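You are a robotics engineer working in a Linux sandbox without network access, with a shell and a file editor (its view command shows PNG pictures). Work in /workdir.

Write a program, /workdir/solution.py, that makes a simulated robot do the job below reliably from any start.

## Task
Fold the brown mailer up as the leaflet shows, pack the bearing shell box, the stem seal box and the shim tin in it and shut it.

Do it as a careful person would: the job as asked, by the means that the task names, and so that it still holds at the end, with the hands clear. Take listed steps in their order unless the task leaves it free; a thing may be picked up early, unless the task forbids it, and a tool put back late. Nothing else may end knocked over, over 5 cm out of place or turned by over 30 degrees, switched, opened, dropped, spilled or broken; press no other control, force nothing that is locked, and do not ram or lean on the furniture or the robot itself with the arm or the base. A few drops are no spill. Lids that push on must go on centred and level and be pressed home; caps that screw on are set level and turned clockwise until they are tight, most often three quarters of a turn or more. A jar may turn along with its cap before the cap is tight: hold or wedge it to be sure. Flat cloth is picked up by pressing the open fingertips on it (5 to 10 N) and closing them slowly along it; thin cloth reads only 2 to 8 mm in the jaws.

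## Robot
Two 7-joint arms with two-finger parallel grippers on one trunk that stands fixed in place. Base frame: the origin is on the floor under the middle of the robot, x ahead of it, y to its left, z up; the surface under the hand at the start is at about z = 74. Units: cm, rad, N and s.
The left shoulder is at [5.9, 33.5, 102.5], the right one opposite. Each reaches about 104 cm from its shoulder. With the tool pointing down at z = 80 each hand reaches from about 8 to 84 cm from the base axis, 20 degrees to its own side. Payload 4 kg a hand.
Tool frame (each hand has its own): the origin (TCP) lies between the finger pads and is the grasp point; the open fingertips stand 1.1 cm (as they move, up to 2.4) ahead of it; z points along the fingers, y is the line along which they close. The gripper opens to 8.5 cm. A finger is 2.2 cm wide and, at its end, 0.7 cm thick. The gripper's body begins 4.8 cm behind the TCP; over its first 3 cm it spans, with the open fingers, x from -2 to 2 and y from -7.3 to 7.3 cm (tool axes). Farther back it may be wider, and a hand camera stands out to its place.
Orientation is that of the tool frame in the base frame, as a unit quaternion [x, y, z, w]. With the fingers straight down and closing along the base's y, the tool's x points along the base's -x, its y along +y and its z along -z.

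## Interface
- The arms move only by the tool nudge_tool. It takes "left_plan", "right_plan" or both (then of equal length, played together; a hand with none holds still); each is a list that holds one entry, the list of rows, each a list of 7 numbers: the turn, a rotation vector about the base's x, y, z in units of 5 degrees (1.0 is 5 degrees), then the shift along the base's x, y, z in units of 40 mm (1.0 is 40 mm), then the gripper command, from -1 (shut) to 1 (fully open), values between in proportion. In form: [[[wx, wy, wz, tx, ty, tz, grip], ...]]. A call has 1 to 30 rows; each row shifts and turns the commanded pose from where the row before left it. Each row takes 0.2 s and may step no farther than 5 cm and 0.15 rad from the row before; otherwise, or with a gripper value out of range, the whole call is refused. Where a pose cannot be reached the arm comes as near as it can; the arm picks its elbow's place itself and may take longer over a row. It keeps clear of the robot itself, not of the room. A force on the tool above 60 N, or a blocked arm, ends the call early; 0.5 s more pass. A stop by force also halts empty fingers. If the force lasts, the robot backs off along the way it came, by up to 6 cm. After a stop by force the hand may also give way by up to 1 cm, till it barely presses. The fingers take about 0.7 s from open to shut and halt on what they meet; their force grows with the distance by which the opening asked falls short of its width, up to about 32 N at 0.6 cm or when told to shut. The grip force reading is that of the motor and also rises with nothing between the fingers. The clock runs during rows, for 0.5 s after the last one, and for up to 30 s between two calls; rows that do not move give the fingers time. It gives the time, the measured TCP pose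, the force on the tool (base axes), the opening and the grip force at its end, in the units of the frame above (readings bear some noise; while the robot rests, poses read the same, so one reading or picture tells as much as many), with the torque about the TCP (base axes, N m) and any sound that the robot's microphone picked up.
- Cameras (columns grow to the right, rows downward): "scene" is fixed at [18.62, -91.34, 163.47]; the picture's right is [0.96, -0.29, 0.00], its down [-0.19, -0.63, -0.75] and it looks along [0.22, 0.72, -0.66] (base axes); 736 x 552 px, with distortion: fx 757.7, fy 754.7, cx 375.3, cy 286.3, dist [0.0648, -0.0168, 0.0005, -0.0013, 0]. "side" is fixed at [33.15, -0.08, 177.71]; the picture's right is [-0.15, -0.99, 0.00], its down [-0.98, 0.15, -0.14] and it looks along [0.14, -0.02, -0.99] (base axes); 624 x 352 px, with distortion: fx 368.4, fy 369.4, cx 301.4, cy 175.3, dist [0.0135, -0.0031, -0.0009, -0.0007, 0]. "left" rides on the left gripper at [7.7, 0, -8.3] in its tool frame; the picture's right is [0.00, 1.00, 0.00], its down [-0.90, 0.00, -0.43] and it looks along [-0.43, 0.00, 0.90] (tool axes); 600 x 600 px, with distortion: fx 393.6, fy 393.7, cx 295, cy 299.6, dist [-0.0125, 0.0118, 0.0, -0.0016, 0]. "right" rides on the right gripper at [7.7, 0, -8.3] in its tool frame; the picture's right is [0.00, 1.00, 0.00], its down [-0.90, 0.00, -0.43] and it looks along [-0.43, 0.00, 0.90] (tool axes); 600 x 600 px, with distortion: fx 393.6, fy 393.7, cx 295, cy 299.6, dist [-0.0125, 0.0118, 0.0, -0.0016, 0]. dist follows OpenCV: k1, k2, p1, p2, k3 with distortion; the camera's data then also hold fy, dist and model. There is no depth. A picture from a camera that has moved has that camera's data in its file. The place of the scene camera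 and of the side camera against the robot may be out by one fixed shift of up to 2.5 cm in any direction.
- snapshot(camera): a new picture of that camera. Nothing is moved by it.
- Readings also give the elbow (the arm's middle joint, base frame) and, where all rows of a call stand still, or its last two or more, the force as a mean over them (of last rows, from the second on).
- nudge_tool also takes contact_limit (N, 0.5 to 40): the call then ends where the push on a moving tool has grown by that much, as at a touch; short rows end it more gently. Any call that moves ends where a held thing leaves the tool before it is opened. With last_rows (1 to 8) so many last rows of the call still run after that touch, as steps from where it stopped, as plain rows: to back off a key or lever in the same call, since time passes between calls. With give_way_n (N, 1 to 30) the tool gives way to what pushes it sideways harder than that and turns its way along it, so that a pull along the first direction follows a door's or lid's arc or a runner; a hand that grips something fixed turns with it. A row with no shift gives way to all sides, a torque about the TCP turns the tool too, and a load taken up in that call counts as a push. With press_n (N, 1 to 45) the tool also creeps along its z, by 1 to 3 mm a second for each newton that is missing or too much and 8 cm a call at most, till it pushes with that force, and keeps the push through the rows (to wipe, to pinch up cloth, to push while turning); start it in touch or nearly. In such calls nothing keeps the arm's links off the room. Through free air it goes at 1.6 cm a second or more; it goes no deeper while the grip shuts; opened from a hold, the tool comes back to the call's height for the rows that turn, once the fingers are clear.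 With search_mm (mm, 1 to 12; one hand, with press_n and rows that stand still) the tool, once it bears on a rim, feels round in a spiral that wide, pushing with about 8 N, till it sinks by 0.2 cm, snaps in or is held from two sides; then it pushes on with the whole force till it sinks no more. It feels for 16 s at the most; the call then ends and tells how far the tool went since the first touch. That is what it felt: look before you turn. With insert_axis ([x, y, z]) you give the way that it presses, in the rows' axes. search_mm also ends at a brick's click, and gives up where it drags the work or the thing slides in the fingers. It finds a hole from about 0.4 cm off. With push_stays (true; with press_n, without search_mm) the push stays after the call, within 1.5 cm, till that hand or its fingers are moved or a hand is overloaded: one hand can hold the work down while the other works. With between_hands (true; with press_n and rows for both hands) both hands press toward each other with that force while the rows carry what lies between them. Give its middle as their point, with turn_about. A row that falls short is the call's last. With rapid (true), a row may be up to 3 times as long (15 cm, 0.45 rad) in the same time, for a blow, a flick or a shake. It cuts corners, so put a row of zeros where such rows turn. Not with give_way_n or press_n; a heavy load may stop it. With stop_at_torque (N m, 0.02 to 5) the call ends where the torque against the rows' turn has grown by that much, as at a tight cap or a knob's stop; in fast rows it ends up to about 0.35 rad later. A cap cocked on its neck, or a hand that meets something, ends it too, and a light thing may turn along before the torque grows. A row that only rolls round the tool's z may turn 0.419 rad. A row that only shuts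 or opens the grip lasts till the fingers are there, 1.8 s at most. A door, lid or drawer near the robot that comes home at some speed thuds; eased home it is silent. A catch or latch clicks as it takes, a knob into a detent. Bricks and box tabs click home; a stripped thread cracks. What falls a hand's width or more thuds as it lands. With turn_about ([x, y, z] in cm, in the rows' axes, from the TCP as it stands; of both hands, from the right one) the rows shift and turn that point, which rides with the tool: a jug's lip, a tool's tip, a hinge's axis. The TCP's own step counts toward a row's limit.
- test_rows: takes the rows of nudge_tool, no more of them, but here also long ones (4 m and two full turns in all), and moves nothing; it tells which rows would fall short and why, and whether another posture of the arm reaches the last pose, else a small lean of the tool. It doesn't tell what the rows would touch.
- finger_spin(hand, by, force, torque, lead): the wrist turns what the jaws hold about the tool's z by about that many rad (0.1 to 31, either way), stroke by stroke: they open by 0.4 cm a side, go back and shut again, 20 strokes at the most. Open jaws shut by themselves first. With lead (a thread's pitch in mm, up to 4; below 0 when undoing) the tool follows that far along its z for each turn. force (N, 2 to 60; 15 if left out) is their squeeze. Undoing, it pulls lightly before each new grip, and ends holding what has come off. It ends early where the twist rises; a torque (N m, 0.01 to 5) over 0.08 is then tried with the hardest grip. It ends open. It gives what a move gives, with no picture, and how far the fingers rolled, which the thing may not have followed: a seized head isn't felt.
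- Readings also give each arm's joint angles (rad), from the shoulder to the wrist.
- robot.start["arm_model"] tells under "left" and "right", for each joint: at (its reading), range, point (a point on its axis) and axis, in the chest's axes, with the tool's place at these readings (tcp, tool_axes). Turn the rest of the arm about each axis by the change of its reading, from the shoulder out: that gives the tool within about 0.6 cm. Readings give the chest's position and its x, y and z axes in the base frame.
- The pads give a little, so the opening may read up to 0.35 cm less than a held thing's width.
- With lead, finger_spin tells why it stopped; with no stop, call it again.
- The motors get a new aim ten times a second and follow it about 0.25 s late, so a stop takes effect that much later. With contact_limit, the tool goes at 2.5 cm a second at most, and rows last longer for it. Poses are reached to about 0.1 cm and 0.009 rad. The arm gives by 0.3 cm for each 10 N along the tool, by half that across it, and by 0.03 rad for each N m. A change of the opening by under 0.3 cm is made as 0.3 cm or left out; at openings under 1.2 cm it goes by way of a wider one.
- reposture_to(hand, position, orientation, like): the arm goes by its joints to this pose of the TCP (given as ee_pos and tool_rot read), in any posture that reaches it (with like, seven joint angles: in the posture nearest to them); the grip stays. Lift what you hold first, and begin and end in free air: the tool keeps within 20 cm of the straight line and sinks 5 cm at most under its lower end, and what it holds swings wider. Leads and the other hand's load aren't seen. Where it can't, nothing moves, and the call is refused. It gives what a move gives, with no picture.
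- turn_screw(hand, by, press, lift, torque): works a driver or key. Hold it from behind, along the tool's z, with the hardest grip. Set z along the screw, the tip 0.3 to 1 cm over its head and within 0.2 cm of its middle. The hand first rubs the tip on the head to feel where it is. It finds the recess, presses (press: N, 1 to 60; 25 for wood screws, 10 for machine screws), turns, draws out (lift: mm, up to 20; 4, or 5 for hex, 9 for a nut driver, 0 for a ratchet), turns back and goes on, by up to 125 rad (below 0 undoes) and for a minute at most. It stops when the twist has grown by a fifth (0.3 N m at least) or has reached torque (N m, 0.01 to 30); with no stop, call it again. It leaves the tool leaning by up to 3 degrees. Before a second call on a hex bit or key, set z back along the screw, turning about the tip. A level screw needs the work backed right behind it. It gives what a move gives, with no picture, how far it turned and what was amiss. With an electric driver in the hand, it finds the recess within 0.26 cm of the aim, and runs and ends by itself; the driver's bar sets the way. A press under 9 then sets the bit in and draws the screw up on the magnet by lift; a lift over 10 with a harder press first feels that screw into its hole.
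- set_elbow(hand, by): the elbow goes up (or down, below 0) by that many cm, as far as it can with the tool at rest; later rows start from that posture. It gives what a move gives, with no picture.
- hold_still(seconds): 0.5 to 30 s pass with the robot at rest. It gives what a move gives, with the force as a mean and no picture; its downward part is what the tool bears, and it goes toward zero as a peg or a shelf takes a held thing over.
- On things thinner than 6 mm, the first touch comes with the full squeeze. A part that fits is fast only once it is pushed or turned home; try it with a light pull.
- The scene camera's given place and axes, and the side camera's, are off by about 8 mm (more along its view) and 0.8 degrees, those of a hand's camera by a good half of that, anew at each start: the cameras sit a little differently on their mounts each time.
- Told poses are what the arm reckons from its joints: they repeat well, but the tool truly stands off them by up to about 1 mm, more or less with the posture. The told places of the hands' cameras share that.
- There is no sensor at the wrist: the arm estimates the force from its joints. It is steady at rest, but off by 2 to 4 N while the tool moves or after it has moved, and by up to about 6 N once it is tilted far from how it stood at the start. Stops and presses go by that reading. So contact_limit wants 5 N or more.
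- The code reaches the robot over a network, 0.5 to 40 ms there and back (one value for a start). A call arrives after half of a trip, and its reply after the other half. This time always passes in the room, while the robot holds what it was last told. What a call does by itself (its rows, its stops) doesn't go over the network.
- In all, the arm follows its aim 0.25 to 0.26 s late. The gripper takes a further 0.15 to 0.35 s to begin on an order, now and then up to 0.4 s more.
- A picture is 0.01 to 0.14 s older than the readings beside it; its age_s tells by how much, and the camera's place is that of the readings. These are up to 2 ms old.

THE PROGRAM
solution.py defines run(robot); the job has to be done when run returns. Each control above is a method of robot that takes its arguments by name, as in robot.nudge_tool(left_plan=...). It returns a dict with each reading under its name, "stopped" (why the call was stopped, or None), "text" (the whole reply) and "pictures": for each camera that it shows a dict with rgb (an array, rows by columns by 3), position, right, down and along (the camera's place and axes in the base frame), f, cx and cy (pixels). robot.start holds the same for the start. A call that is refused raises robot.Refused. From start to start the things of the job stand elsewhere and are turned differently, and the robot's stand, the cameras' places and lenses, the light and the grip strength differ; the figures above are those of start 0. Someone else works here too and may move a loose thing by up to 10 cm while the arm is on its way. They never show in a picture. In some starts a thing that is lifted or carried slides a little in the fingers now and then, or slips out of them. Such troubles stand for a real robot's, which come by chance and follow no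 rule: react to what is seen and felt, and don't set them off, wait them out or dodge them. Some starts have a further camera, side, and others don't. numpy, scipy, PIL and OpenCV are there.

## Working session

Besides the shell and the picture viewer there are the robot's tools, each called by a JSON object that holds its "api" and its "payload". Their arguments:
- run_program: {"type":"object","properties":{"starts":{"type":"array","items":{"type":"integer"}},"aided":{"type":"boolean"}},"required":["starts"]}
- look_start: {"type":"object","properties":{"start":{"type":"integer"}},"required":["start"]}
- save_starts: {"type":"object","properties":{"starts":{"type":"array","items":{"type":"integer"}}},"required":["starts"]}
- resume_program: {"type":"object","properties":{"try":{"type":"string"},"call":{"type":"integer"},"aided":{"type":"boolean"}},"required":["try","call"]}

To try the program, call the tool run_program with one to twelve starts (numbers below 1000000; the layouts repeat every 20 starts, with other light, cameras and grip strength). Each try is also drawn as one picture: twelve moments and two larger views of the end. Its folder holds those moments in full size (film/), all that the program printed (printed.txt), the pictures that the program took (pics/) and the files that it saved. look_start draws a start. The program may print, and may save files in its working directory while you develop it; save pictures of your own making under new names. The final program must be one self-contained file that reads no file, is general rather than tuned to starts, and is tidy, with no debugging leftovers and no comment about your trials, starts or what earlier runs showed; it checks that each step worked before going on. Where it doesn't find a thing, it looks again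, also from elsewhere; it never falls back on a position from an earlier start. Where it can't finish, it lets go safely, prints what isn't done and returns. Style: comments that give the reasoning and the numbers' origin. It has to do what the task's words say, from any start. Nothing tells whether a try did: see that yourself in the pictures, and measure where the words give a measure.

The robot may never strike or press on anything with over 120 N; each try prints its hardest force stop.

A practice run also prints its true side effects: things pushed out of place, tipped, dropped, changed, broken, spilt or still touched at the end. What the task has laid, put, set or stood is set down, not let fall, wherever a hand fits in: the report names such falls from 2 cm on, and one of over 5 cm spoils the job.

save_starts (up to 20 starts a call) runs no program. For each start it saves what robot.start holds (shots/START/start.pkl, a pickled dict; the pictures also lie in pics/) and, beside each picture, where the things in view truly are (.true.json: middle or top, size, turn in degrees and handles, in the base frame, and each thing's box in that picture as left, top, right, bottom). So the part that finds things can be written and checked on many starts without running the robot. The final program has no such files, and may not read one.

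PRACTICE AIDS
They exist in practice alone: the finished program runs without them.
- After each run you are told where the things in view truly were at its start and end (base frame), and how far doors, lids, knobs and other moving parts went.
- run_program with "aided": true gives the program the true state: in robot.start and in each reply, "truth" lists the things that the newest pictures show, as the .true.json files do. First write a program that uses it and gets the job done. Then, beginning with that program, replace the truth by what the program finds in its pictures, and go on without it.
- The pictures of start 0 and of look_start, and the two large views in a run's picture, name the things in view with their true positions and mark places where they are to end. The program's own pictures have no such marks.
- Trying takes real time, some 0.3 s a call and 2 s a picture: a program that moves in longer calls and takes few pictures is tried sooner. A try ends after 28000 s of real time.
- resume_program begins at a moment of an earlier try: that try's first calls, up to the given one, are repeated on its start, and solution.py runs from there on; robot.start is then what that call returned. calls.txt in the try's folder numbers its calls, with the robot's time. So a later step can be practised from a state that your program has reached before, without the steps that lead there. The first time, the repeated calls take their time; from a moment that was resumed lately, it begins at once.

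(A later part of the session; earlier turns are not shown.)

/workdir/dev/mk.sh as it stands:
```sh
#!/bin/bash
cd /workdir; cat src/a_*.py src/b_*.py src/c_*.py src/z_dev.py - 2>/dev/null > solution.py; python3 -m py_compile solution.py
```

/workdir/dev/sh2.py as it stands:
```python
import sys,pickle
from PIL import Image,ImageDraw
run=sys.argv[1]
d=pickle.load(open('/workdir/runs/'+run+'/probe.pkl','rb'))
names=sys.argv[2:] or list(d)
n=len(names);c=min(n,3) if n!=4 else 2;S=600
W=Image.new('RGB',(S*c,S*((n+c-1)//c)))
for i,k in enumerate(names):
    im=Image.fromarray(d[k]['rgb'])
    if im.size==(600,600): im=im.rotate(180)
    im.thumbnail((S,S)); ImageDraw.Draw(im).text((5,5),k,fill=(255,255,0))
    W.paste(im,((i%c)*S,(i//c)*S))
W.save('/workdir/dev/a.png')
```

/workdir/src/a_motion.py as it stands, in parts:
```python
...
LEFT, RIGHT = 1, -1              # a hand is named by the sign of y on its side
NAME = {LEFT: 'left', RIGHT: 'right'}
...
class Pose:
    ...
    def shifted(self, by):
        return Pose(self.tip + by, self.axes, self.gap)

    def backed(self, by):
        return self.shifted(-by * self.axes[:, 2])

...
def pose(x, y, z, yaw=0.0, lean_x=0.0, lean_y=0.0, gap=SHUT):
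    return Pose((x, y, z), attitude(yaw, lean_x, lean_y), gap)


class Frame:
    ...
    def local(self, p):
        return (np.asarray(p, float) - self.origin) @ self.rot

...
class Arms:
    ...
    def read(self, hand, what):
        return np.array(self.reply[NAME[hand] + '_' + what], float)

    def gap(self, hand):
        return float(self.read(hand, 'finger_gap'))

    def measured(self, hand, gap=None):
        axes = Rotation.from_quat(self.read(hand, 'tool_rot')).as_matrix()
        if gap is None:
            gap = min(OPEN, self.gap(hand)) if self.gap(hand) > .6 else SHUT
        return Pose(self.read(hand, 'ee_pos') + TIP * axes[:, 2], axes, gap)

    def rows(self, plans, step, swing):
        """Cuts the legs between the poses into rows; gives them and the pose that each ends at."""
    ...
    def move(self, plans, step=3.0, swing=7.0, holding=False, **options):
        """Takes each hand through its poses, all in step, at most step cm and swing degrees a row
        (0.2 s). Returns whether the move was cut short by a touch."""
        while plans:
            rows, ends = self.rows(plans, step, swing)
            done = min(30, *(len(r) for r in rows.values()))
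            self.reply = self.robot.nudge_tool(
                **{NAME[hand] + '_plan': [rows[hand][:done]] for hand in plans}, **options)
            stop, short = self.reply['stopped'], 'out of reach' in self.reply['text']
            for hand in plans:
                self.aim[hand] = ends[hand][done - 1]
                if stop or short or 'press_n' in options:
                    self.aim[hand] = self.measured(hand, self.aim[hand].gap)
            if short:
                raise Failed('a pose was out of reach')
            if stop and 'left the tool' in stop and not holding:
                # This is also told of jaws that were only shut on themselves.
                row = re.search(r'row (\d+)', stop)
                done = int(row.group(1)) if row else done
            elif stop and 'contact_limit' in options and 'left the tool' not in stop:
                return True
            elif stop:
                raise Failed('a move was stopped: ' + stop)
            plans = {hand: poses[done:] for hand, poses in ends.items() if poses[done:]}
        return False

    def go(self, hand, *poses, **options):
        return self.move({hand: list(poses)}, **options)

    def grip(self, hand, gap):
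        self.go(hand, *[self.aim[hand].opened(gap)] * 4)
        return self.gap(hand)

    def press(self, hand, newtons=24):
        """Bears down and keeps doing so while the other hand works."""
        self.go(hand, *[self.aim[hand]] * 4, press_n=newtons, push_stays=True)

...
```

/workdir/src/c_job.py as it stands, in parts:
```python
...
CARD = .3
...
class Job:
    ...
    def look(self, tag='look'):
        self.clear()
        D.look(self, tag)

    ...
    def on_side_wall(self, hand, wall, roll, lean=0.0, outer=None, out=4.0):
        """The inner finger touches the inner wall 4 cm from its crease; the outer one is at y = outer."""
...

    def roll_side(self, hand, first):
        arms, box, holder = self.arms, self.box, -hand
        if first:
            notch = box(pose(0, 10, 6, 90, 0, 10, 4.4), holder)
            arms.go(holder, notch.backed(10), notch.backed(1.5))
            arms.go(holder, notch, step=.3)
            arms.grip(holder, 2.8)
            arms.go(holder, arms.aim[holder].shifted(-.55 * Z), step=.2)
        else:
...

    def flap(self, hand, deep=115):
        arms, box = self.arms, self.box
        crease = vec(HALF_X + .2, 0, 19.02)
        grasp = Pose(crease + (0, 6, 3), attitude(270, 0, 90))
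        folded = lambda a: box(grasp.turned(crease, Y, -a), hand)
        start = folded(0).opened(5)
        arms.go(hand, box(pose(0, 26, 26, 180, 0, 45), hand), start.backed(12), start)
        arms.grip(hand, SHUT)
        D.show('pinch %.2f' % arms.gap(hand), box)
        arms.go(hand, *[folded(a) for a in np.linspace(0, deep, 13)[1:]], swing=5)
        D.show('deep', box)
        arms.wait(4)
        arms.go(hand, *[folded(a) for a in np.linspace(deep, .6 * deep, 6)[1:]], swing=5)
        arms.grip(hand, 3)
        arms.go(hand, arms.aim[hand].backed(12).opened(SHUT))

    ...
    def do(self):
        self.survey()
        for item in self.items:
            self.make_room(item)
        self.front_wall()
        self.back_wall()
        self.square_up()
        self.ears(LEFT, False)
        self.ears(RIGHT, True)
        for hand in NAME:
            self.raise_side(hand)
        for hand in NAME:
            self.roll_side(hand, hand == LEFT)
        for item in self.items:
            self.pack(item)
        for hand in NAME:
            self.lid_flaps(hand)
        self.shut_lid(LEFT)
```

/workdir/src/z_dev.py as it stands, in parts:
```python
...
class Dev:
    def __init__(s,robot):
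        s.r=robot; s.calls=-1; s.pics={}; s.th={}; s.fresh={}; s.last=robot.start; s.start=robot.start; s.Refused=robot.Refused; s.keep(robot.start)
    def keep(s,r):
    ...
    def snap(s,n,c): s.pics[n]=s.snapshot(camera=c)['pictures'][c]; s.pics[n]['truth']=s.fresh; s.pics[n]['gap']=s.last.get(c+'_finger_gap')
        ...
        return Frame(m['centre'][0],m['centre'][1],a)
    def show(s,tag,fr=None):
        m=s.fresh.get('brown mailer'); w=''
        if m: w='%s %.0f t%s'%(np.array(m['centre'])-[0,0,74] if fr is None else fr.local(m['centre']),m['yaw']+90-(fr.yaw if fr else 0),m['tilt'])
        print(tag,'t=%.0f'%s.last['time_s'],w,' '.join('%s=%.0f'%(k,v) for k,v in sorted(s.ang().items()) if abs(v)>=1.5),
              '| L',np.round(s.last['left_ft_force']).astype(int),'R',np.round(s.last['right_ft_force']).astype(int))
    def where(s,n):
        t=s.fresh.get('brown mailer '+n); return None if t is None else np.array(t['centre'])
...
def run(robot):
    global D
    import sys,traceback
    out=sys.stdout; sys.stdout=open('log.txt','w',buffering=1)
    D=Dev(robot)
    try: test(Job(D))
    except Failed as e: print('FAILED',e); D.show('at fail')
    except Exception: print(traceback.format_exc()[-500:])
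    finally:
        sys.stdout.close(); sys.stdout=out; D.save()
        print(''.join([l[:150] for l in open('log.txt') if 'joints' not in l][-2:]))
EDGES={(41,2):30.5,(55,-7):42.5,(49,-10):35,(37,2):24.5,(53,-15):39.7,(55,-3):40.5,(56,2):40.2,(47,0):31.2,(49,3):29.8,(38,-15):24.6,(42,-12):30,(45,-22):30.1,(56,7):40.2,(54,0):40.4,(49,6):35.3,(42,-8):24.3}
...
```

```bash
cd /workdir/runs; for s in 52 55 56; do echo "######## $s"; cut -c1-190 057_start$s/log.txt | sed 's/joints.*call/call/' | awk '/^ +call/{printf " %s\n",$0; next} {printf "\n%s",$0}' | grep -v '^$' | grep -v '== 0[0246]' | grep -v '^gap\|picked\|  set\|pushed\|in box' | head -34; done; ls 057_start44 057_start44/film
```

```text
######## 52
need 3.5300863598421195
== 08_dragged t=43 [ 41.1 -22.1   0.1] -10 t0  | L [-1  2  0] R [-1  1  1]      call 21
need -0.3718846965767746
held t=68 [0.1  0.02 0.1 ] 0 t0 F=141 lfe=-12 rfe=-12 | L [-7  4  4] R [-1  0 24]
== 10_front t=78 [ 41.2 -22.1   0.1] -10 t0 F=82 | L [1 0 1] R [-1  1  1]      call 34
pinched 0.30 t=96 [0.07 1.33 8.3 ] -0 t21 B=4 F=77 lo=2 | L [ 0  1 -1] R [1 1 3]
held t=120 [-0.54 -0.4   0.5 ] 2 t2 B=151 F=82 rbe=-36 ro=2 | L [-1  1 -2] R [ 2  2 20]
== 12_back t=132 [ 40.2 -22.9   0.1] -5 t0 B=87 F=81 rbe=-13 | L [-1  2 -2] R [1 0 0]      call 52
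== 14_squared t=150 [ 45.1 -10.    0.1] 0 t0 B=84 F=81 rbe=-13 | L [2 1 0] R [0 1 0]      call 60
== 16_ears t=190 [ 46.2 -10.3   0.1] -7 t0 B=75 F=67 lbe=85 lfe=93 rbe=-13 | L [0 2 0] R [0 2 0]      call 75
== 18_ears t=248 [ 46.3 -10.5   0.1] -7 t0 B=88 F=74 lbe=85 lfe=92 rbe=85 rfe=85 | L [1 1 0] R [0 1 0]      call 94
tilt t=259 [-0.09 -0.92  3.5 ] 0 t19 B=84 F=89 lbe=85 lfe=92 rbe=85 rfe=85 ro=19 | L [1 1 1] R [0 1 3]
85 t=268 [ 0.02 -0.2   0.2 ] -1 t0 B=82 F=89 lbe=91 lfe=92 li=12 lo=90 lt=18 rbe=85 rfe=85 ro=6 | L [1 5 0] R [ 0 -1  3]
== 20_raised t=282 [ 46.3 -10.6   0.1] -7 t0 B=81 F=82 lfe=92 lo=46 lt=7 rbe=85 rfe=85 | L [1 1 2] R [-1  1  0]      call 107
tilt t=291 [-0.14  1.09  3.5 ] 0 t19 B=81 F=89 lbe=85 lfe=92 lo=46 lt=7 rfe=85 | L [0 0 2] R [-1  1  1]
85 t=301 [-0.12  0.19  0.2 ] 0 t0 B=80 F=89 lbe=85 lfe=92 lo=46 lt=7 rbe=90 rfe=90 ri=12 ro=90 rt=16 | L [2 3 3] R [-1 -2  2]
== 22_raised t=315 [ 46.2 -10.5   0.1] -7 t0 F=82 lfe=92 lo=46 lt=7 rfe=86 ro=46 rt=5 | L [ 0 -1  0] R [0 1 2]      call 120
hold t=330 [0.  0.  0.1] -0 t0 B=91 F=92 Lid=-5 lfe=92 rbe=89 rfe=89 ro=46 rt=5 rw=-2 | L [0 1 0] R [-2  2 17]
158 t=346 [0.  0.  0.1] -0 t0 B=91 F=91 lbe=90 lfe=92 li=46 lo=90 lt=99 rbe=90 rfe=90 ro=46 rt=5 rw=-2 | L [ 2  6 21] R [-2  1 14]
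5.33 t=348 [0.  0.  0.1] -0 t0 B=91 F=91 lbe=90 lfe=92 li=61 lo=90 lt=99 rbe=90 rfe=90 ro=46 rt=5 rw=-2 | L [ 2 -8 14] R [-2  1 14]
pressed [-0.97  9.6   4.03] t=365 [0.13 1.43 1.6 ] -0 t8 lbe=90 lfe=90 li=64 lo=89 lt=98 rbe=91 rfe=91 ro=37 rt=4 rw=-2 | L [0 4 0] R [0 0 9]
== 24_rolled t=370 [39.7 -1.8 23.5] 0 t17 B=88 F=83 lbe=90 lfe=90 li=111 lo=90 lt=69 ri=-2 rt=2 | L [0 2 0] R [0 1 0]      call 140
  note: heard: click, click
  note: stopped in row 10 (left hand): the force on the tool passed its limit at 64 N (the readings are from after the stop); the commanded pose is now the measured one
FAILED a move was stopped: stopped in row 10 (left hand): the force on the tool passed its limit at 64 N (the readings are from after the stop); the commanded pose is now the measured one
at fail t=373 [ 40.9 -10.6   1.4] 0 t7 B=88 F=87 lbe=90 lfe=90 li=86 lo=90 lt=95 | L [0 3 2] R [-1  0  1]
######## 55
park bearing shell box [ 70.1 -27.5  74. ] -> 61.4 -30.9 2.158177053758293
need 2.634917738590083
== 11_dragged t=52 [51.4  0.   0.2] -28 t0  | L [3 1 0] R [ 0 -1  2]      call 36
need -0.20394767520971158
held t=76 [0.18 0.09 0.1 ] -1 t0 F=141 lfe=-12 rfe=-12 | L [-7  4  7] R [-1 -6 23]
== 13_front t=87 [51.6  0.   0.1] -29 t0 F=82 | L [ 2  0 -1] R [0 0 1]      call 49
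pinched 0.26 t=105 [0.12 1.44 8.2 ] -0 t20 B=4 F=77 | L [ 1  1 -1] R [-2 -1  4]
held t=129 [-0.96 -0.53  0.5 ] 4 t2 B=150 F=81 rbe=-36 ro=2 | L [-1  0  0] R [ 0 -4 17]
== 15_back t=141 [49.2 -0.3  0.2] -19 t0 B=87 F=81 rbe=-9 | L [-1  1 -1] R [-1  0  1]      call 67
== 17_squared t=157 [49.5 -0.3  0.1] 0 t0 B=83 F=81 rbe=-9 | L [ 0  1 -2] R [ 0 -1  1]      call 75
== 19_ears t=196 [51.3 -1.   0.1] -12 t0 B=75 F=82 lfe=7 rbe=-9 | L [ 2  0 -1] R [0 0 1]      call 90
== 21_ears t=255 [51.4 -1.2  0.1] -12 t0 B=88 F=74 lbe=82 lfe=7 rbe=85 rfe=87 | L [ 3  1 -1] R [2 0 2]      call 109
tilt t=265 [-0.11 -0.94  3.4 ] 0 t19 B=84 F=89 lbe=82 lfe=7 rbe=85 rfe=87 ro=19 | L [ 2  2 -1] R [0 2 4]
85 t=274 [-0.2  -0.04  0.2 ] 0 t0 B=83 F=89 lbe=82 lfe=7 lt=36 rbe=84 rfe=87 ro=6 | L [ 0  0 -2] R [0 0 2]
== 23_raised t=288 [51.2 -1.2  0.1] -12 t0 B=83 F=82 lfe=7 rbe=84 rfe=87 ro=6 | L [1 1 0] R [0 0 1]      call 122
tilt t=296 [0.14 1.26 2.9 ] 0 t10 B=82 F=88 lbe=82 lfe=7 lo=3 lt=35 rbe=84 rfe=87 | L [ 0 -2  5] R [0 0 0]
85 t=305 [0.08 0.12 0.2 ] 0 t0 B=81 F=89 lbe=82 lfe=7 rbe=90 rfe=90 ri=12 ro=90 rt=18 | L [1 2 2] R [-2 -5  1]
== 25_raised t=318 [51.3 -1.2  0.1] -12 t0 B=81 F=82 lfe=7 rbe=85 rfe=87 ro=47 rt=7 | L [ 0 -1 -1] R [ 1 -2  1]      call 135
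hold t=331 [0.  0.  0.1] 0 t0 B=91 F=92 Lid=-6 lbe=82 rbe=90 rfe=91 ro=46 rt=7 | L [-1  0  0] R [-2 -2 17]
158 t=347 [0.  0.  0.1] 0 t0 B=92 F=92 lbe=82 lfe=7 lt=35 rbe=90 rfe=91 ro=46 rt=6 rw=-2 | L [ 1 -1  4] R [-2 -1 15]
0.00 t=349 [0.  0.  0.1] 0 t0 B=92 F=92 lbe=82 lfe=7 lt=35 rbe=90 rfe=91 ro=46 rt=6 rw=-2 | L [ 1  1 11] R [-2 -1 15]
pressed [-0.87  9.41  3.87] t=356 [0.  0.  0.1] 0 t0 B=92 F=92 lbe=82 lfe=7 lt=35 rbe=90 rfe=91 ro=46 rt=6 rw=-2 | L [-1  0  0] R [-2 -1 15]
== 27_rolled t=361 [51.3 -1.2  0.1] -12 t0 B=88 F=82 lfe=7 rbe=85 rfe=87 ro=46 rt=6 rw=-2 | L [ 0  0 -1] R [ 1 -1  0]      call 155
hold t=365 [0.  0.  0.1] 0 t0 B=88 F=82 lbe=82 lfe=7 lt=35 rbe=85 rfe=87 ro=46 | L [-2  8 21] R [ 0 -1  1]
158 t=381 [0.1  0.02 0.1 ] 0 t0 B=86 F=84 lbe=82 lfe=7 rbe=90 rfe=90 ri=68 ro=90 rt=90 | L [-2  9 21] R [-3 -9 17]
0.92 t=383 [0.1  0.02 0.1 ] 0 t0 B=86 F=83 lbe=82 lfe=7 rbe=90 rfe=90 ri=111 ro=90 rt=69 | L [-2  7 22] R [ 0 -4 12]
pressed [-1.08 -9.89  7.09] t=390 [0.1  0.02 0.1 ] 0 t0 B=86 F=84 lbe=82 lfe=7 rbe=91 rfe=91 ri=104 ro=90 rt=75 | L [-2  8 23] R [-5 -9 27]
== 29_rolled t=394 [51.2 -0.9  0.1] -11 t0 B=87 F=84 lfe=7 rbe=90 rfe=90 ri=105 ro=90 rt=75 | L [ 1 -1  1] R [1 0 1]      call 173
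== 34_packed t=428 [51.2 -1.   0.1] -11 t0 B=87 F=84 lfe=7 rbe=90 rfe=90 ri=105 ro=90 rt=75 | L [ 0 -1  0] R [0 0 1]      call 194
== 41_packed t=471 [51.8 -8.6  0.1] -12 t0 B=84 F=83 lfe=5 rbe=90 rfe=90 ri=104 ro=90 rt=75 | L [ 1  0 -2] R [0 0 1]      call 224
== 46_packed t=495 [51.8 -8.6  0.1] -12 t0 B=84 F=84 lfe=5 rbe=90 rfe=90 ri=104 ro=90 rt=75 | L [3 2 0] R [ 0 -1  1]      call 241
pinch 0.26 t=515 [0.  0.  0.1] 0 t0 B=88 F=84 Lid=3 lfe=2 rbe=90 rfe=90 ri=103 ro=90 rt=76 | L [ 1 -1  0] R [-1 -1  1]
deep t=520 [0.  0.  0.1] 0 t0 B=86 F=83 Lid=5 T=113 lbe=62 lw=-9 rbe=90 rfe=90 ri=103 ro=90 rt=76 | L [-2 -2  3] R [2 0 1]
deep t=545 [ 0.04 -0.2   0.1 ] 0 t0 B=90 F=84 T=65 lbe=60 lw=155 rbe=90 rfe=90 ri=102 ro=90 rt=78 | L [ 3  3 -1] R [-2 -2  1]
######## 56
need 3.0279683852361075
== 08_dragged t=27 [45.6  6.1  0.1] 36 t0  | L [ 0  0 -2] R [-1  1  0]      call 21
need -0.4222975702500378
held t=52 [ 0.08 -0.06  0.1 ] -0 t0 F=141 lfe=-12 rfe=-12 | L [-3  4 24] R [-8 -7  9]
== 10_front t=63 [45.7  6.1  0.1] 36 t0 F=82 | L [ 2  2 -2] R [-1  1 -1]      call 34
pinched 0.32 t=80 [-0.06 -1.44  8.2 ] -0 t21 B=4 F=77 ro=2 | L [ 3  3 -5] R [-1  0 -1]
  note: left hand out of reach, approached as far as the arm can: row 21 (row 21: joint 4, 7 at its end (1 is at the shoulder); short by 0.4 cm and 0.07 rad)
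FAILED a pose was out of reach
at fail t=95 [45.2  6.   0.5] 36 t2 B=114 F=82 lbe=-10 lo=2 | L [-2  3 20] R [0 2 0]
057_start44:
calls.txt
film
film.png
log.txt
pics
printed.txt
probe.pkl
solution.py

057_start44/film:
00_0s.png
01_38s.png
02_69s.png
03_100s.png
04_137s.png
05_177s.png
06_208s.png
07_263s.png
08_328s.png
09_411s.png
10_513s.png
11_615s.png
```

```bash
cd /workdir/runs; grep -h '^hold\|^158\|^[0-9]\.[0-9][0-9] \|^pressed\|rolled' 04[0-5]*/log.txt | cut -c1-190 | tail -24
```

```text
grep: 04[0-5]*/log.txt: No such file or directory
```

```bash
cd /workdir; grep -h '^hold\|^158\|^[0-9]\.[0-9][0-9] \|^pressed\|rolled' runs/04[0-5]*/printed.txt | cut -c1-190 | tail -12; sed -n 134,146p runs/057_start44/calls.txt | cut -c1-200
dev/mk.sh <<'E'
def test(j):
    j.look('start'); hand=LEFT
    self=j; arms, box, holder = self.arms, self.box, -hand
    def sh(t): D.show('%s g%.2f/%.2f f%.0f'%(t,arms.gap(hand),arms.aim[hand].gap,arms.read(hand,'finger_force')),box)
    notch = box(pose(0, 10, 6, 90, 0, 10, 4.4), holder)
    arms.go(holder, notch.backed(10), notch.backed(1.5))
    arms.go(holder, notch, step=.3)
    arms.grip(holder, 2.8)
    arms.go(holder, arms.aim[holder].shifted(-.55 * Z), step=.2)
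    sh('hold')
    pushing = lambda *p: self.on_side_wall(hand, *p)
    arms.go(hand, pushing(35, 15, 40).backed(8), pushing(35, 15, 40))
    arms.go(hand, pushing(50, 24, 35), pushing(65, 32, 28), pushing(80, 42, 10), pushing(85, 58), step=1)
    sh('58')
    arms.go(hand, *[pushing(85, 58, 0, y) for y in np.linspace(9.3, 12.6, 7)])
    sh('58o')
    for p in ((86, 76, 0, 12.5), (86, 94, 0, 12.4), (86, 112, 0, 12.1)):
        arms.go(hand, pushing(*p), step=.4); sh(p[1])
    for r, y in np.linspace((116, 11.9), (132, 11.1), 3):
        arms.go(hand, pushing(87, r, 0, y),step=.4); sh(r)
    D.snap('a','scene'); D.snap('al','left'); D.snap('ar','right')
    for r, y, d in np.linspace((135, 11.05, 4.2), (158, 10.7, 6.3), 4):
        arms.go(hand, pushing(89, r, 0, y, d),step=.4); sh('%d'%r)
    D.snap('b','scene'); D.snap('bl','left'); D.snap('br','right')
E
```

```text
hold t=279 [0.  0.  0.1] 0 t0 B=91 F=92 Lid=-2 lbe=88 rbe=88 rfe=88 ro=45 | L [ 0  1 -1] R [ 1 -1  8]
hold t=279 [0.  0.  0.1] 0 t0 B=90 F=92 Lid=-4 lfe=89 rbe=88 rfe=88 ro=42 | L [0 1 0] R [-1 -2 14]
hold t=280 [0.  0.  0.1] 0 t0 B=86 F=87 lfe=89 rbe=87 rfe=86 ro=44 | L [-1  1  0] R [0 0 6]
hold t=280 [0.  0.  0.1] 0 t0 B=87 F=88 lfe=89 rbe=87 rfe=86 ro=46 | L [-1  1  0] R [0 0 6]
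158 t=295 [ 0.02 -0.2   0.1 ] 0 t0 B=88 F=89 lbe=90 lfe=90 li=58 lo=90 lt=99 rbe=88 rfe=88 ro=46 | L [-2  0  0] R [0 0 4]
0.92 t=297 [0.  0.  0.1] 0 t0 B=89 F=90 lbe=90 lfe=90 li=109 lo=90 lt=71 rbe=86 rfe=86 ro=42 | L [-4  0  4] R [0 0 6]
0.92 14.0
hold t=319 [0.06 0.41 0.2 ] 0 t0 B=89 F=90 lfe=90 li=87 lo=90 lt=92 rbe=85 rfe=86 ro=41 | L [-3 -4 18] R [1 1 1]
158 t=334 [0.06 0.41 0.1 ] 0 t0 B=89 F=90 lfe=90 li=85 lo=90 lt=94 rbe=90 rfe=90 ri=61 ro=90 rt=99 | L [-2 -2 24] R [0 2 1]
0.92 t=336 [0.07 0.31 0.1 ] 0 t0 B=89 F=90 lfe=90 li=85 lo=90 lt=95 rbe=90 rfe=90 ri=109 ro=90 rt=71 | L [-3 -4 24] R [1 5 9]
pressed t=343 [0.07 0.31 0.1 ] 0 t0 B=89 F=90 lfe=90 li=85 lo=90 lt=95 rbe=90 rfe=90 ri=97 ro=90 rt=82 | L [-2 -3 25] R [-2 -3 23]
134 324.5 s snapshot
135 324.6 s snapshot
136 328.3 s nudge_tool
137 330.4 s nudge_tool
138 336.5 s nudge_tool
139 338.3 s nudge_tool
140 340.7 s nudge_tool
141 344.4 s nudge_tool
142 346.4 s nudge_tool
143 350.3 s nudge_tool
144 352.5 s nudge_tool
145 355.3 s nudge_tool
146 357.0 s nudge_tool
```

{"api": "resume_program", "payload": {"try": "057_start44", "call": 135, "aided": true}}

```text
start 44: the program ran to its end; ended at 325 s after 0 calls; force stops 0; side effects: none; picture: runs/058_start44/film.png
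truly, at the start (base frame, cm): brown mailer middle [52.8, -15.3, 74.1], turned -69.0 degrees; bearing shell box middle [54.2, -48.3, 74.8], turned 100.0 degrees; brown mailer inside top [53.2, -15.1, 74.3], turned -69.0 degrees; stem seal box middle [67.7, 14.1, 74.8], turned 71.0 degrees; shim tin middle [47.3, -36.9, 74.8], turned 134.0 degrees; brown mailer right front ear middle [48.6, -30.6, 74.1], turned to -0.0 degrees (shut 90.0, open 0.0); brown mailer right inner wall middle [60.5, -35.1, 74.1], turned to 0.0 degrees (shut 90.0, open 0.0); brown mailer right wall top middle [59.1, -31.7, 74.1], turned to 0.0 degrees (shut 90.0, open 0.0); brown mailer right outer wall middle [57.8, -28.1, 74.1], turned to 0.0 degrees (shut 90.0, open 0.0); brown mailer left inner wall middle [45.1, 4.6, 74.1], turned to 0.0 degrees (shut 90.0, open 0.0); brown mailer left wall top middle [46.4, 1.1, 74.1], turned to 0.0 degrees (shut 90.0, open 0.0); brown mailer left front ear middle [39.3, -6.8, 74.1], turned to -0.0 degrees (shut 90.0, open 0.0); brown mailer left outer wall middle [47.8, -2.4, 74.1], turned to 0.0 degrees (shut 90.0, open 0.0); brown mailer front wall middle [43.9, -18.7, 74.1], turned to 0.0 degrees (shut 90.0, open 0.0); brown mailer right back ear middle [66.2, -23.7, 74.1], turned to 0.0 degrees (shut 90.0, open 0.0); brown mailer left back ear middle [57.0, 0.1, 74.1], turned to 0.0 degrees (shut 90.0, open 0.0)
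truly, at the end (base frame, cm): brown mailer middle [48.6, -10.2, 74.1], turned -89.0 degrees; bearing shell box middle [54.2, -48.3, 74.8], turned 100.0 degrees; brown mailer inside top [49.0, -10.2, 74.3], turned -89.0 degrees; stem seal box middle [67.7, 14.1, 74.8], turned 71.0 degrees; shim tin middle [63.8, -44.4, 74.8], turned 128.0 degrees; brown mailer left inner wall middle [48.4, 7.5, 82.3], turned to 1.3 degrees (shut 90.0, open 0.0); brown mailer right inner wall middle [48.8, -27.7, 82.4], turned to 1.4 degrees (shut 90.0, open 0.0); brown mailer left lid wing middle [57.0, 1.7, 86.9], turned to 0.0 degrees (shut 90.0, open 0.0); brown mailer right lid wing middle [57.2, -21.8, 86.9], turned to 1.2 degrees (shut 90.0, open 0.0); brown mailer left wall top middle [48.5, 5.3, 79.3], turned to 8.3 degrees (shut 90.0, open 0.0); brown mailer right wall top middle [48.8, -25.5, 79.4], turned to 4.4 degrees (shut 90.0, open 0.0); brown mailer left front ear middle [44.6, 0.2, 77.8], turned to 82.4 degrees (shut 90.0, open 0.0); brown mailer right front ear middle [44.8, -20.4, 77.8], turned to 85.6 degrees (shut 90.0, open 0.0); brown mailer left outer wall middle [48.5, 2.7, 76.6], turned to 44.3 degrees (shut 90.0, open 0.0); brown mailer tuck flap middle [58.8, -10.0, 95.8], turned to -0.0 degrees (shut 90.0, open 0.0); brown mailer right outer wall middle [48.8, -22.9, 76.7], turned to 46.5 degrees (shut 90.0, open 0.0)
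truly, parts that move: brown mailer right front ear turns from 90 (shut) to 0 (open) degrees: -0 at the start, -11.1 to 147.6 on the way, 85.6 at the end; brown mailer right inner wall turns from 90 (shut) to 0 (open) degrees: 0 at the start, 0 to 11.9 on the way, 1.4 at the end; brown mailer right wall top turns from 90 (shut) to 0 (open) degrees: 0 at the start, 0 to 16.2 on the way, 4.4 at the end; brown mailer right outer wall turns from 90 (shut) to 0 (open) degrees: 0 at the start, 0 to 90.4 on the way, 46.5 at the end; brown mailer left inner wall turns from 90 (shut) to 0 (open) degrees: 0 at the start, 0 to 12.1 on the way, 1.3 at the end; brown mailer left wall top turns from 90 (shut) to 0 (open) degrees: 0 at the start, 0 to 21.4 on the way, 8.3 at the end; brown mailer left front ear turns from 90 (shut) to 0 (open) degrees: -0 at the start, -11.1 to 142.5 on the way, 82.4 at the end; brown mailer left outer wall turns from 90 (shut) to 0 (open) degrees: 0 at the start, 0 to 90.4 on the way, 44.3 at the end
AttributeError: 'NoneType' object has no attribute 'origin'
```

```bash
cd /workdir; sed -i "s/    j.look('start'); hand=LEFT/    D.look(j,'start'); hand=LEFT/" solution.py
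```

```text
(no output)
```

{"api": "resume_program", "payload": {"try": "057_start44", "call": 135, "aided": true}}

```text
start 44: the program ran to its end; ended at 354 s after 25 calls; force stops 0; side effects: mailer right front ear is still touched; mailer right back ear is still touched; mailer right dust is still touched; mailer left side is still touched; mailer left inner is still touched; picture: runs/059_start44/film.png
truly, at the start (base frame, cm): brown mailer middle [52.8, -15.3, 74.1], turned -69.0 degrees; bearing shell box middle [54.2, -48.3, 74.8], turned 100.0 degrees; brown mailer inside top [53.2, -15.1, 74.3], turned -69.0 degrees; stem seal box middle [67.7, 14.1, 74.8], turned 71.0 degrees; shim tin middle [47.3, -36.9, 74.8], turned 134.0 degrees; brown mailer right front ear middle [48.6, -30.6, 74.1], turned to -0.0 degrees (shut 90.0, open 0.0); brown mailer right inner wall middle [60.5, -35.1, 74.1], turned to 0.0 degrees (shut 90.0, open 0.0); brown mailer right wall top middle [59.1, -31.7, 74.1], turned to 0.0 degrees (shut 90.0, open 0.0); brown mailer right outer wall middle [57.8, -28.1, 74.1], turned to 0.0 degrees (shut 90.0, open 0.0); brown mailer left inner wall middle [45.1, 4.6, 74.1], turned to 0.0 degrees (shut 90.0, open 0.0); brown mailer left wall top middle [46.4, 1.1, 74.1], turned to 0.0 degrees (shut 90.0, open 0.0); brown mailer left front ear middle [39.3, -6.8, 74.1], turned to -0.0 degrees (shut 90.0, open 0.0); brown mailer left outer wall middle [47.8, -2.4, 74.1], turned to 0.0 degrees (shut 90.0, open 0.0); brown mailer front wall middle [43.9, -18.7, 74.1], turned to 0.0 degrees (shut 90.0, open 0.0); brown mailer right back ear middle [66.2, -23.7, 74.1], turned to 0.0 degrees (shut 90.0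, open 0.0); brown mailer left back ear middle [57.0, 0.1, 74.1], turned to 0.0 degrees (shut 90.0, open 0.0)
truly, at the end (base frame, cm): brown mailer middle [48.5, -10.0, 74.1], turned -89.0 degrees; bearing shell box middle [54.2, -48.3, 74.8], turned 100.0 degrees; brown mailer inside top [48.9, -9.9, 74.3], turned -89.0 degrees; stem seal box middle [67.7, 14.1, 74.8], turned 71.0 degrees; shim tin middle [63.8, -44.4, 74.8], turned 128.0 degrees; brown mailer left outer wall middle [48.4, 0.4, 77.6], turned to 89.8 degrees (shut 90.0, open 0.0); brown mailer left inner wall middle [48.4, -3.1, 79.0], turned to 25.7 degrees (shut 90.0, open 0.0); brown mailer left front ear middle [45.0, 0.0, 77.4], turned to 89.6 degrees (shut 90.0, open 0.0); brown mailer left wall top middle [48.4, 0.1, 81.0], turned to 98.9 degrees (shut 90.0, open 0.0); brown mailer left back ear middle [51.8, 0.1, 77.5], turned to 89.6 degrees (shut 90.0, open 0.0); brown mailer right wall top middle [48.8, -25.5, 79.2], turned to 4.3 degrees (shut 90.0, open 0.0); brown mailer right back ear middle [52.2, -20.1, 77.5], turned to 85.1 degrees (shut 90.0, open 0.0); brown mailer right front ear middle [45.4, -20.0, 77.4], turned to 89.3 degrees (shut 90.0, open 0.0); brown mailer right outer wall middle [48.8, -22.8, 76.6], turned to 43.9 degrees (shut 90.0, open 0.0); brown mailer right inner wall middle [48.8, -27.9, 82.0], turned to 1.3 degrees (shut 90.0, open 0.0); brown mailer right lid wing middle [55.4, -21.6, 87.1], turned to -0.4 degrees (shut 90.0, open 0.0)
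truly, parts that move: brown mailer right front ear turns from 90 (shut) to 0 (open) degrees: -0 at the start, -0 to 89.3 on the way, 89.3 at the end; brown mailer right inner wall turns from 90 (shut) to 0 (open) degrees: 0 at the start, 0 to 1.4 on the way, 1.3 at the end; brown mailer right wall top turns from 90 (shut) to 0 (open) degrees: 0 at the start, 0 to 4.4 on the way, 4.3 at the end; brown mailer right outer wall turns from 90 (shut) to 0 (open) degrees: 0 at the start, 0 to 46.5 on the way, 43.9 at the end; brown mailer left inner wall turns from 90 (shut) to 0 (open) degrees: 0 at the start, 0 to 25.7 on the way, 25.7 at the end; brown mailer left wall top turns from 90 (shut) to 0 (open) degrees: 0 at the start, 0 to 98.9 on the way, 98.9 at the end; brown mailer left front ear turns from 90 (shut) to 0 (open) degrees: -0 at the start, -0 to 90 on the way, 89.6 at the end; brown mailer left outer wall turns from 90 (shut) to 0 (open) degrees: 0 at the start, 0 to 90.4 on the way, 89.8 at the end
150 g5.25/4.02 f4 t=353 [-0.1  0.2  0.1] 0 t0 B=89 F=91 lbe=90 lfe=90 li=22 lo=90 lt=98 rbe=85 rfe=89 ro=44 rt=4 | L [2 0 5] R [-2 -1  8]
158 g5.44/3.53 f2 t=354 [-0.1  0.2  0.1] 0 t0 B=89 F=91 lbe=90 lfe=90 li=26 lo=90 lt=99 rbe=85 rfe=89 ro=44 rt=4 | L [ 2 -1  6] R [-2 -1  8]
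```

```bash
cd /workdir; cat runs/059_start44/log.txt | cut -c1-180; python3 dev/sh2.py 059_start44 al ar bl br
```

```text
== 00_start t=325 [ 48.6 -10.2   0.1] 1 t0 F=82 lfe=82 lo=44 lt=8 rfe=86 ro=46 rt=4 | L [ 0 -1  0] R [-1  0  0]
     joints [-0.62  0.78 -1.64  1.76  0.59  1.13  2.06] [-1.1   1.03 -1.91  1.77  0.7   1.46  2.31] call 2
hold g0.00/0.00 f20 t=334 [0.  0.  0.1] 0 t0 B=88 F=92 rbe=86 rfe=88 ro=46 rt=4 | L [ 0  0 -1] R [-1 -1  6]
58 g0.00/0.00 f20 t=340 [0.  0.  0.2] 0 t0 B=89 F=92 lfe=90 li=13 lo=90 lt=30 rbe=86 rfe=88 ro=46 rt=4 | L [ 2  4 -1] R [-1 -1  6]
58o g4.72/4.74 f0 t=341 [0.  0.  0.2] 0 t0 B=89 F=92 lfe=90 li=12 lo=90 lt=32 rbe=87 rfe=89 ro=46 rt=4 | L [-1 -1  1] R [-1  0  5]
76 g5.76/5.74 f0 t=343 [0.  0.  0.1] 0 t0 B=89 F=92 lfe=90 li=12 lo=90 lt=51 rbe=87 rfe=89 ro=46 rt=4 | L [-1 -1  2] R [-1 -1  5]
94 g6.16/6.07 f1 t=344 [0.  0.  0.1] 0 t0 B=89 F=92 lbe=90 lfe=90 li=17 lo=90 lt=68 rbe=87 rfe=89 ro=46 rt=4 | L [ 3 -1  3] R [-1 -1  5]
112 g5.95/5.69 f5 t=346 [0.  0.  0.1] 0 t0 B=89 F=92 lbe=90 lfe=90 li=23 lo=90 lt=70 rbe=87 rfe=89 ro=46 rt=4 | L [-1 -5 11] R [-1 -1  5]
116.0 g6.00/5.52 f7 t=347 [0.  0.  0.1] 0 t0 B=89 F=92 lbe=90 lfe=90 li=23 lo=90 lt=70 rbe=87 rfe=89 ro=46 rt=4 | L [ 0 -8 13] R [-1 -1  5]
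124.0 g5.63/4.92 f10 t=348 [0.  0.3 0.1] 0 t0 B=89 F=92 lbe=90 lfe=90 li=22 lo=89 lt=71 rbe=85 rfe=89 ro=44 rt=4 | L [-1 -9 15] R [-2  0  5]
132.0 g4.99/4.24 f5 t=349 [0.  0.3 0.1] 0 t0 B=89 F=92 lbe=89 lfe=90 li=18 lo=87 lt=76 rbe=85 rfe=89 ro=44 rt=4 | L [-1  2  8] R [-2  0  6]
135 g5.09/4.37 f6 t=350 [0.  0.3 0.1] 0 t0 B=89 F=92 lbe=90 lfe=90 li=17 lo=89 lt=75 rbe=85 rfe=89 ro=44 rt=4 | L [-1  0  7] R [-2  0  6]
142 g5.28/4.30 f7 t=352 [0.  0.3 0.1] 0 t0 B=89 F=92 lbe=90 lfe=90 li=21 lo=89 lt=72 rbe=85 rfe=89 ro=44 rt=4 | L [ 0  6 16] R [-1  0  6]
150 g5.25/4.02 f4 t=353 [-0.1  0.2  0.1] 0 t0 B=89 F=91 lbe=90 lfe=90 li=22 lo=90 lt=98 rbe=85 rfe=89 ro=44 rt=4 | L [2 0 5] R [-2 -1  8]
158 g5.44/3.53 f2 t=354 [-0.1  0.2  0.1] 0 t0 B=89 F=91 lbe=90 lfe=90 li=26 lo=90 lt=99 rbe=85 rfe=89 ro=44 rt=4 | L [ 2 -1  6] R [-2 -1  8]
```

```bash
cd /workdir; python3 - <<'E'
import re
s=open('src/a_motion.py').read()
s=s.replace("done = min(30, *(len(r) for r in rows.values()))\n","done = min(30, *(len(r) for r in rows.values()))\n            done = min(done, D.chunk)  #D\n")
s=s.replace("            if short:\n                raise","            D.step(self, plans)  #D\n            if short:\n                raise")
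open('src/a_motion.py','w').write(s)
s=open('src/z_dev.py').read()
s=s.replace("s.r=robot; s.calls=-1;","s.r=robot; s.chunk=30; s.fr=None; s.calls=-1;")
s=s.replace("    def where(s,n):","""    def step(s,arms,plans):
        if s.chunk<30:
            h=list(plans)[0]; s.show('  %s g%.2f/%.2f'%(s.fr.local(arms.aim[h].tip).round(1),arms.gap(h),arms.aim[h].gap),s.fr)
    def watch(s,fr,n=30): s.fr=fr; s.chunk=n
    def where(s,n):""")
s=s.replace("def show(s,tag,fr=None):","def show(s,tag,fr=None,only=None):")
s=s.replace("if abs(v)>=1.5),","if abs(v)>=1.5 and (not s.only or k in s.only)),").replace("s.chunk=30; s.fr=None;","s.chunk=30; s.fr=None; s.only=None;")
s=s.replace("print(''.join([l[:150] for l in open('log.txt') if 'joints' not in l][-2:]))","print(''.join([l[:150] for l in open('log.txt') if 'joints' not in l][-1:]))")
open('src/z_dev.py','w').write(s)
s=open('src/c_job.py').read()
a=s.index("    def roll_side(self"); b=s.index("    def flap(self")
s=s[:a]+'''    def roll_side(self, hand):
        arms, box, holder = self.arms, self.box, -hand
        hold = pose(-.5, 2, CARD, 0, 0, 8)
        arms.go(holder, box(hold.backed(12), holder), box(hold.backed(.5), holder))
        arms.press(holder)
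        D.show('hold', box)
        pushing = lambda *p: self.on_side_wall(hand, *p)
        arms.go(hand, pushing(35, 15, 40).backed(8), pushing(35, 15, 40))
        arms.go(hand, pushing(50, 24, 35), pushing(65, 32, 28), pushing(80, 42, 10), pushing(85, 58), step=1)
        arms.go(hand, *[pushing(85, 58, 0, y) for y in np.linspace(9.3, 12.6, 7)])
        arms.go(hand, pushing(86, 76, 0, 12.5), pushing(86, 94, 0, 12.4), pushing(86, 112, 0, 12.1), step=.4)
        D.show('112', box)
        arms.go(hand, *[pushing(87, r, 0, y) for r, y in np.linspace((116, 11.9), (132, 11.1), 6)])
        arms.go(hand, *[pushing(89, r, 0, y, d) for r, y, d in np.linspace((135, 11.05, 4.2), (158, 10.7, 6.3), 8)])
        D.show('158', box)
        arms.go(hand, *[box(pose(-1, y, 1.0, 0, -5, 0, g), hand) for y, g in np.linspace((9.2, 2.4), (10, 0), 5)])
        D.show('%.2f' % arms.gap(hand), box)
        slanted = box(pose(1.5, 10.17, 2.4, 0, -25, 0, 1.25), hand)
        arms.go(hand, *[box(pose(-1, 10.17, 1.0, 0, -5, 0, 1.25), hand)] * 3, slanted, step=1, swing=4)
        D.show('slanted %.2f' % arms.gap(hand), box)
        for _ in range(4):
            arms.go(hand, arms.aim[hand].shifted(-.4 * Z), step=.2)
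            D.show('down %s' % box.local(arms.measured(hand).tip), box)
        arms.go(hand, slanted)
        arms.grip(hand, 3)
        arms.move({h: [arms.aim[h].backed(10)] for h in NAME})
        self.look('rolled')

'''+s[b:]
s=s.replace("self.roll_side(hand, hand == LEFT)","self.roll_side(hand)")
open('src/c_job.py','w').write(s)
E
dev/mk.sh <<'E'
def test(j):
    D.look(j,'start')
    for h in NAME: j.roll_side(h)
E
cat > dev/log.sh <<'E'
#!/bin/bash
# prints the newest run's log(s) compactly
cd /workdir/runs; n=$(ls | tail -1 | cut -d_ -f1); for d in ${1:-$n}_*; do echo "#### $d"; cut -c1-190 $d/log.txt | sed 's/joints.*call/call/' | awk '/^ +call/{printf " %s %s",$1,$2; next} {printf "\n%s",$0}' | grep -v '^$' | grep -v "${2:-zzzz}"; done
E
chmod +x dev/log.sh
```

```text
(no output)
```

{"api": "resume_program", "payload": {"try": "057_start44", "call": 135, "aided": true}}

```text
start 44: the program ran to its end; ended at 395 s after 42 calls; force stops 0; side effects: mailer lid is still touched; mailer left dust is still touched; mailer left side is still touched; mailer left inner is still touched; picture: runs/060_start44/film.png
truly, at the start (base frame, cm): brown mailer middle [52.8, -15.3, 74.1], turned -69.0 degrees; bearing shell box middle [54.2, -48.3, 74.8], turned 100.0 degrees; brown mailer inside top [53.2, -15.1, 74.3], turned -69.0 degrees; stem seal box middle [67.7, 14.1, 74.8], turned 71.0 degrees; shim tin middle [47.3, -36.9, 74.8], turned 134.0 degrees; brown mailer right front ear middle [48.6, -30.6, 74.1], turned to -0.0 degrees (shut 90.0, open 0.0); brown mailer right inner wall middle [60.5, -35.1, 74.1], turned to 0.0 degrees (shut 90.0, open 0.0); brown mailer right wall top middle [59.1, -31.7, 74.1], turned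 to 0.0 degrees (shut 90.0, open 0.0); brown mailer right outer wall middle [57.8, -28.1, 74.1], turned to 0.0 degrees (shut 90.0, open 0.0); brown mailer left inner wall middle [45.1, 4.6, 74.1], turned to 0.0 degrees (shut 90.0, open 0.0); brown mailer left wall top middle [46.4, 1.1, 74.1], turned to 0.0 degrees (shut 90.0, open 0.0); brown mailer left front ear middle [39.3, -6.8, 74.1], turned to -0.0 degrees (shut 90.0, open 0.0); brown mailer left outer wall middle [47.8, -2.4, 74.1], turned to 0.0 degrees (shut 90.0, open 0.0); brown mailer front wall middle [43.9, -18.7, 74.1], turned to 0.0 degrees (shut 90.0, open 0.0); brown mailer right back ear middle [66.2, -23.7, 74.1], turned to 0.0 degrees (shut 90.0, open 0.0); brown mailer left back ear middle [57.0, 0.1, 74.1], turned to 0.0 degrees (shut 90.0, open 0.0)
truly, at the end (base frame, cm): brown mailer middle [36.0, 9.9, 101.3], turned -90.0 degrees; bearing shell box middle [54.2, -48.3, 74.8], turned 100.0 degrees; brown mailer inside top [36.4, 10.0, 101.5], turned -90.0 degrees; stem seal box middle [67.7, 14.1, 74.8], turned 71.0 degrees; shim tin middle [63.8, -44.4, 74.8], turned 128.0 degrees; brown mailer left inner wall middle [35.3, 20.3, 101.4], turned to 114.8 degrees (shut 90.0, open 0.0); brown mailer left outer wall middle [35.3, 20.8, 100.9], turned to 90.1 degrees (shut 90.0, open 0.0); brown mailer left back ear middle [39.0, 20.8, 101.9], turned to 89.7 degrees (shut 90.0, open 0.0); brown mailer left wall top middle [34.6, 21.7, 104.3], turned to 65.0 degrees (shut 90.0, open 0.0); brown mailer left front ear middle [31.5, 20.3, 100.5], turned to 89.7 degrees (shut 90.0, open 0.0); brown mailer back wall middle [41.8, 11.6, 105.7], turned to 82.7 degrees (shut 90.0, open 0.0); brown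 mailer left lid wing middle [41.6, 25.9, 110.4], turned to -1.4 degrees (shut 90.0, open 0.0); brown mailer right inner wall middle [36.4, -10.5, 107.2], turned to -1.5 degrees (shut 90.0, open 0.0); brown mailer front wall middle [28.9, 10.6, 103.3], turned to 82.9 degrees (shut 90.0, open 0.0); brown mailer right wall top middle [36.3, -6.9, 106.5], turned to 1.5 degrees (shut 90.0, open 0.0); brown mailer lid middle [41.6, 14.8, 114.5], turned to -4.2 degrees (shut 90.0, open 0.0)
truly, parts that move: brown mailer right front ear turns from 90 (shut) to 0 (open) degrees: -0 at the start, -0 to 85.6 on the way, 82.2 at the end; brown mailer right inner wall turns from 90 (shut) to 0 (open) degrees: 0 at the start, -1.6 to 1.4 on the way, -1.5 at the end; brown mailer right wall top turns from 90 (shut) to 0 (open) degrees: 0 at the start, 0 to 4.4 on the way, 1.5 at the end; brown mailer right outer wall turns from 90 (shut) to 0 (open) degrees: 0 at the start, -4 to 46.5 on the way, -0 at the end; brown mailer left inner wall turns from 90 (shut) to 0 (open) degrees: 0 at the start, 0 to 121.3 on the way, 114.8 at the end; brown mailer left wall top turns from 90 (shut) to 0 (open) degrees: 0 at the start, 0 to 67.8 on the way, 65 at the end; brown mailer left front ear turns from 90 (shut) to 0 (open) degrees: -0 at the start, -0 to 102.4 on the way, 89.7 at the end; brown mailer left outer wall turns from 90 (shut) to 0 (open) degrees: 0 at the start, 0 to 92.2 on the way, 90.1 at the end
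== 04_rolled t=395 [36.   9.9 27.3] 0 t23 B=83 F=83 Lid=-4 lbe=90 lfe=90 li=115 lo=90 lt=65 ri=-2 rt=2 | L [ 2 -2 -1] R [-1  0 -1]
```

```bash
cd /workdir; dev/log.sh
```

```text
#### 060_start44
== 00_start t=325 [ 48.6 -10.2   0.1] 1 t0 F=82 lfe=82 lo=44 lt=8 rfe=86 ro=46 rt=4 | L [ 0 -1  0] R [-1  0  0] call 2
hold t=329 [0.  0.  0.1] 0 t0 B=79 F=82 lbe=82 lfe=82 lo=44 rbe=85 rfe=86 ro=46 rt=4 | L [ 1 -1  0] R [-6 -9 23]
112 t=340 [0.1 0.1 0.1] 0 t0 B=80 F=80 lbe=100 lfe=99 li=39 lo=92 lt=66 rbe=85 rfe=86 ro=46 | L [2 0 4] R [-6 -8 22]
158 t=344 [0.1 0.1 0.1] 0 t0 B=80 F=80 lbe=89 lfe=89 li=99 lo=89 lt=55 rbe=85 rfe=86 ro=46 rt=4 | L [-1  2  9] R [-6 -8 21]
0.91 t=347 [0.1 0.3 0.1] 0 t0 B=81 F=81 lbe=90 lfe=90 li=121 lo=90 lt=58 rbe=84 rfe=86 ro=46 rt=4 | L [1 1 3] R [-6 -5 24]
slanted 1.31 t=349 [0.31 0.4  0.1 ] -2 t0 B=82 F=82 lbe=90 lfe=90 li=121 lo=90 lt=54 rbe=84 rfe=86 ro=46 | L [-2 -1 -4] R [-2 -4 24]
down [ 1.64 10.14  2.11] t=350 [0.31 0.4  0.1 ] -2 t0 B=82 F=82 lbe=90 lfe=90 li=120 lo=90 lt=55 rbe=84 rfe=86 ro=46 | L [-2 -2  2] R [-2 -4 23]
down [ 1.54 10.14  1.64] t=351 [0.31 0.4  0.1 ] -2 t0 B=82 F=82 lbe=90 lfe=90 li=120 lo=90 lt=56 rbe=84 rfe=86 ro=46 | L [ 0 -2  3] R [-2 -4 23]
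down [ 1.53 10.14  1.5 ] t=352 [0.31 0.4  0.1 ] -2 t0 B=82 F=82 lbe=90 lfe=90 li=120 lo=90 lt=56 rbe=84 rfe=86 ro=46 | L [-1 -1  6] R [-2 -4 23]
down [ 1.53 10.14  1.45] t=353 [0.31 0.4  0.1 ] -2 t0 B=82 F=82 lbe=90 lfe=90 li=119 lo=90 lt=57 rbe=84 rfe=86 ro=46 | L [-3  1 13] R [-2 -4 23]
== 02_rolled t=360 [39.2 -0.8 27.3] 0 t35 B=82 F=82 lbe=90 lfe=90 li=120 lo=90 lt=59 ri=-2 rt=2 | L [ 2 -1 -2] R [ 0  0 -1] call 22
hold t=364 [-0.4 -8.6  1.5] -1 t16 B=82 F=82 Lid=-3 lbe=90 lfe=90 li=118 lo=90 lt=62 rfe=84 | L [-2 -2 25] R [ 1 -1 -1]
112 t=376 [-0.6 -8.5  1.5] -1 t16 B=82 F=83 Lid=-5 lbe=90 lfe=90 li=116 lo=90 lt=64 rbe=50 rfe=84 | L [-6  2 24] R [ 0 -6  4]
158 t=379 [-0.6 -8.2  0.8] -1 t16 B=82 F=83 lbe=90 lfe=90 li=113 lo=90 lt=67 rbe=50 rfe=84 ro=-4 | L [-6  1 19] R [ -5 -20  27]
0.00 t=381 [-0.4 -8.2  0. ] 0 t15 B=83 F=83 lbe=90 lfe=90 li=113 lo=90 lt=67 rbe=50 rfe=84 ro=-3 | L [-4 -1 23] R [-1 -1 12]
slanted 1.41 t=384 [-0.2 -8.2  0.5] 1 t15 B=83 F=83 lbe=90 lfe=90 li=113 lo=90 lt=67 lw=-2 rbe=50 rfe=84 ro=-3 | L [-6  2 24] R [-3  1  3]
down [ 1.19 -9.84  1.05] t=385 [-0.2 -8.2  0.3] 1 t15 B=83 F=83 lbe=90 lfe=90 li=113 lo=90 lt=67 lw=-2 rbe=50 rfe=84 ro=-3 | L [-6  0 23] R [-3  1  8]
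down [ 1.25 -9.82  0.79] t=386 [-0.2 -8.2  0.1] 2 t15 B=83 F=83 lbe=90 lfe=90 li=113 lo=90 lt=67 lw=-2 rbe=50 rfe=84 ro=-3 | L [-5 -2 24] R [-3  0 11]
down [ 1.29 -9.79  0.6 ] t=387 [-0.2 -8.2 -0.1] 2 t15 B=83 F=83 lbe=90 lfe=90 li=113 lo=90 lt=67 lw=-2 rbe=50 rfe=84 | L [-5 -2 23] R [-3 -1 16]
down [ 1.28 -9.75  0.59] t=388 [-0.2 -8.2 -0.1] 2 t15 B=83 F=83 lbe=90 lfe=90 li=113 lo=90 lt=67 lw=-2 rbe=50 rfe=84 | L [-5 -2 22] R [-4 -2 26]
== 04_rolled t=395 [36.   9.9 27.3] 0 t23 B=83 F=83 Lid=-4 lbe=90 lfe=90 li=115 lo=90 lt=65 ri=-2 rt=2 | L [ 2 -2 -1] R [-1  0 -1] call 42
```

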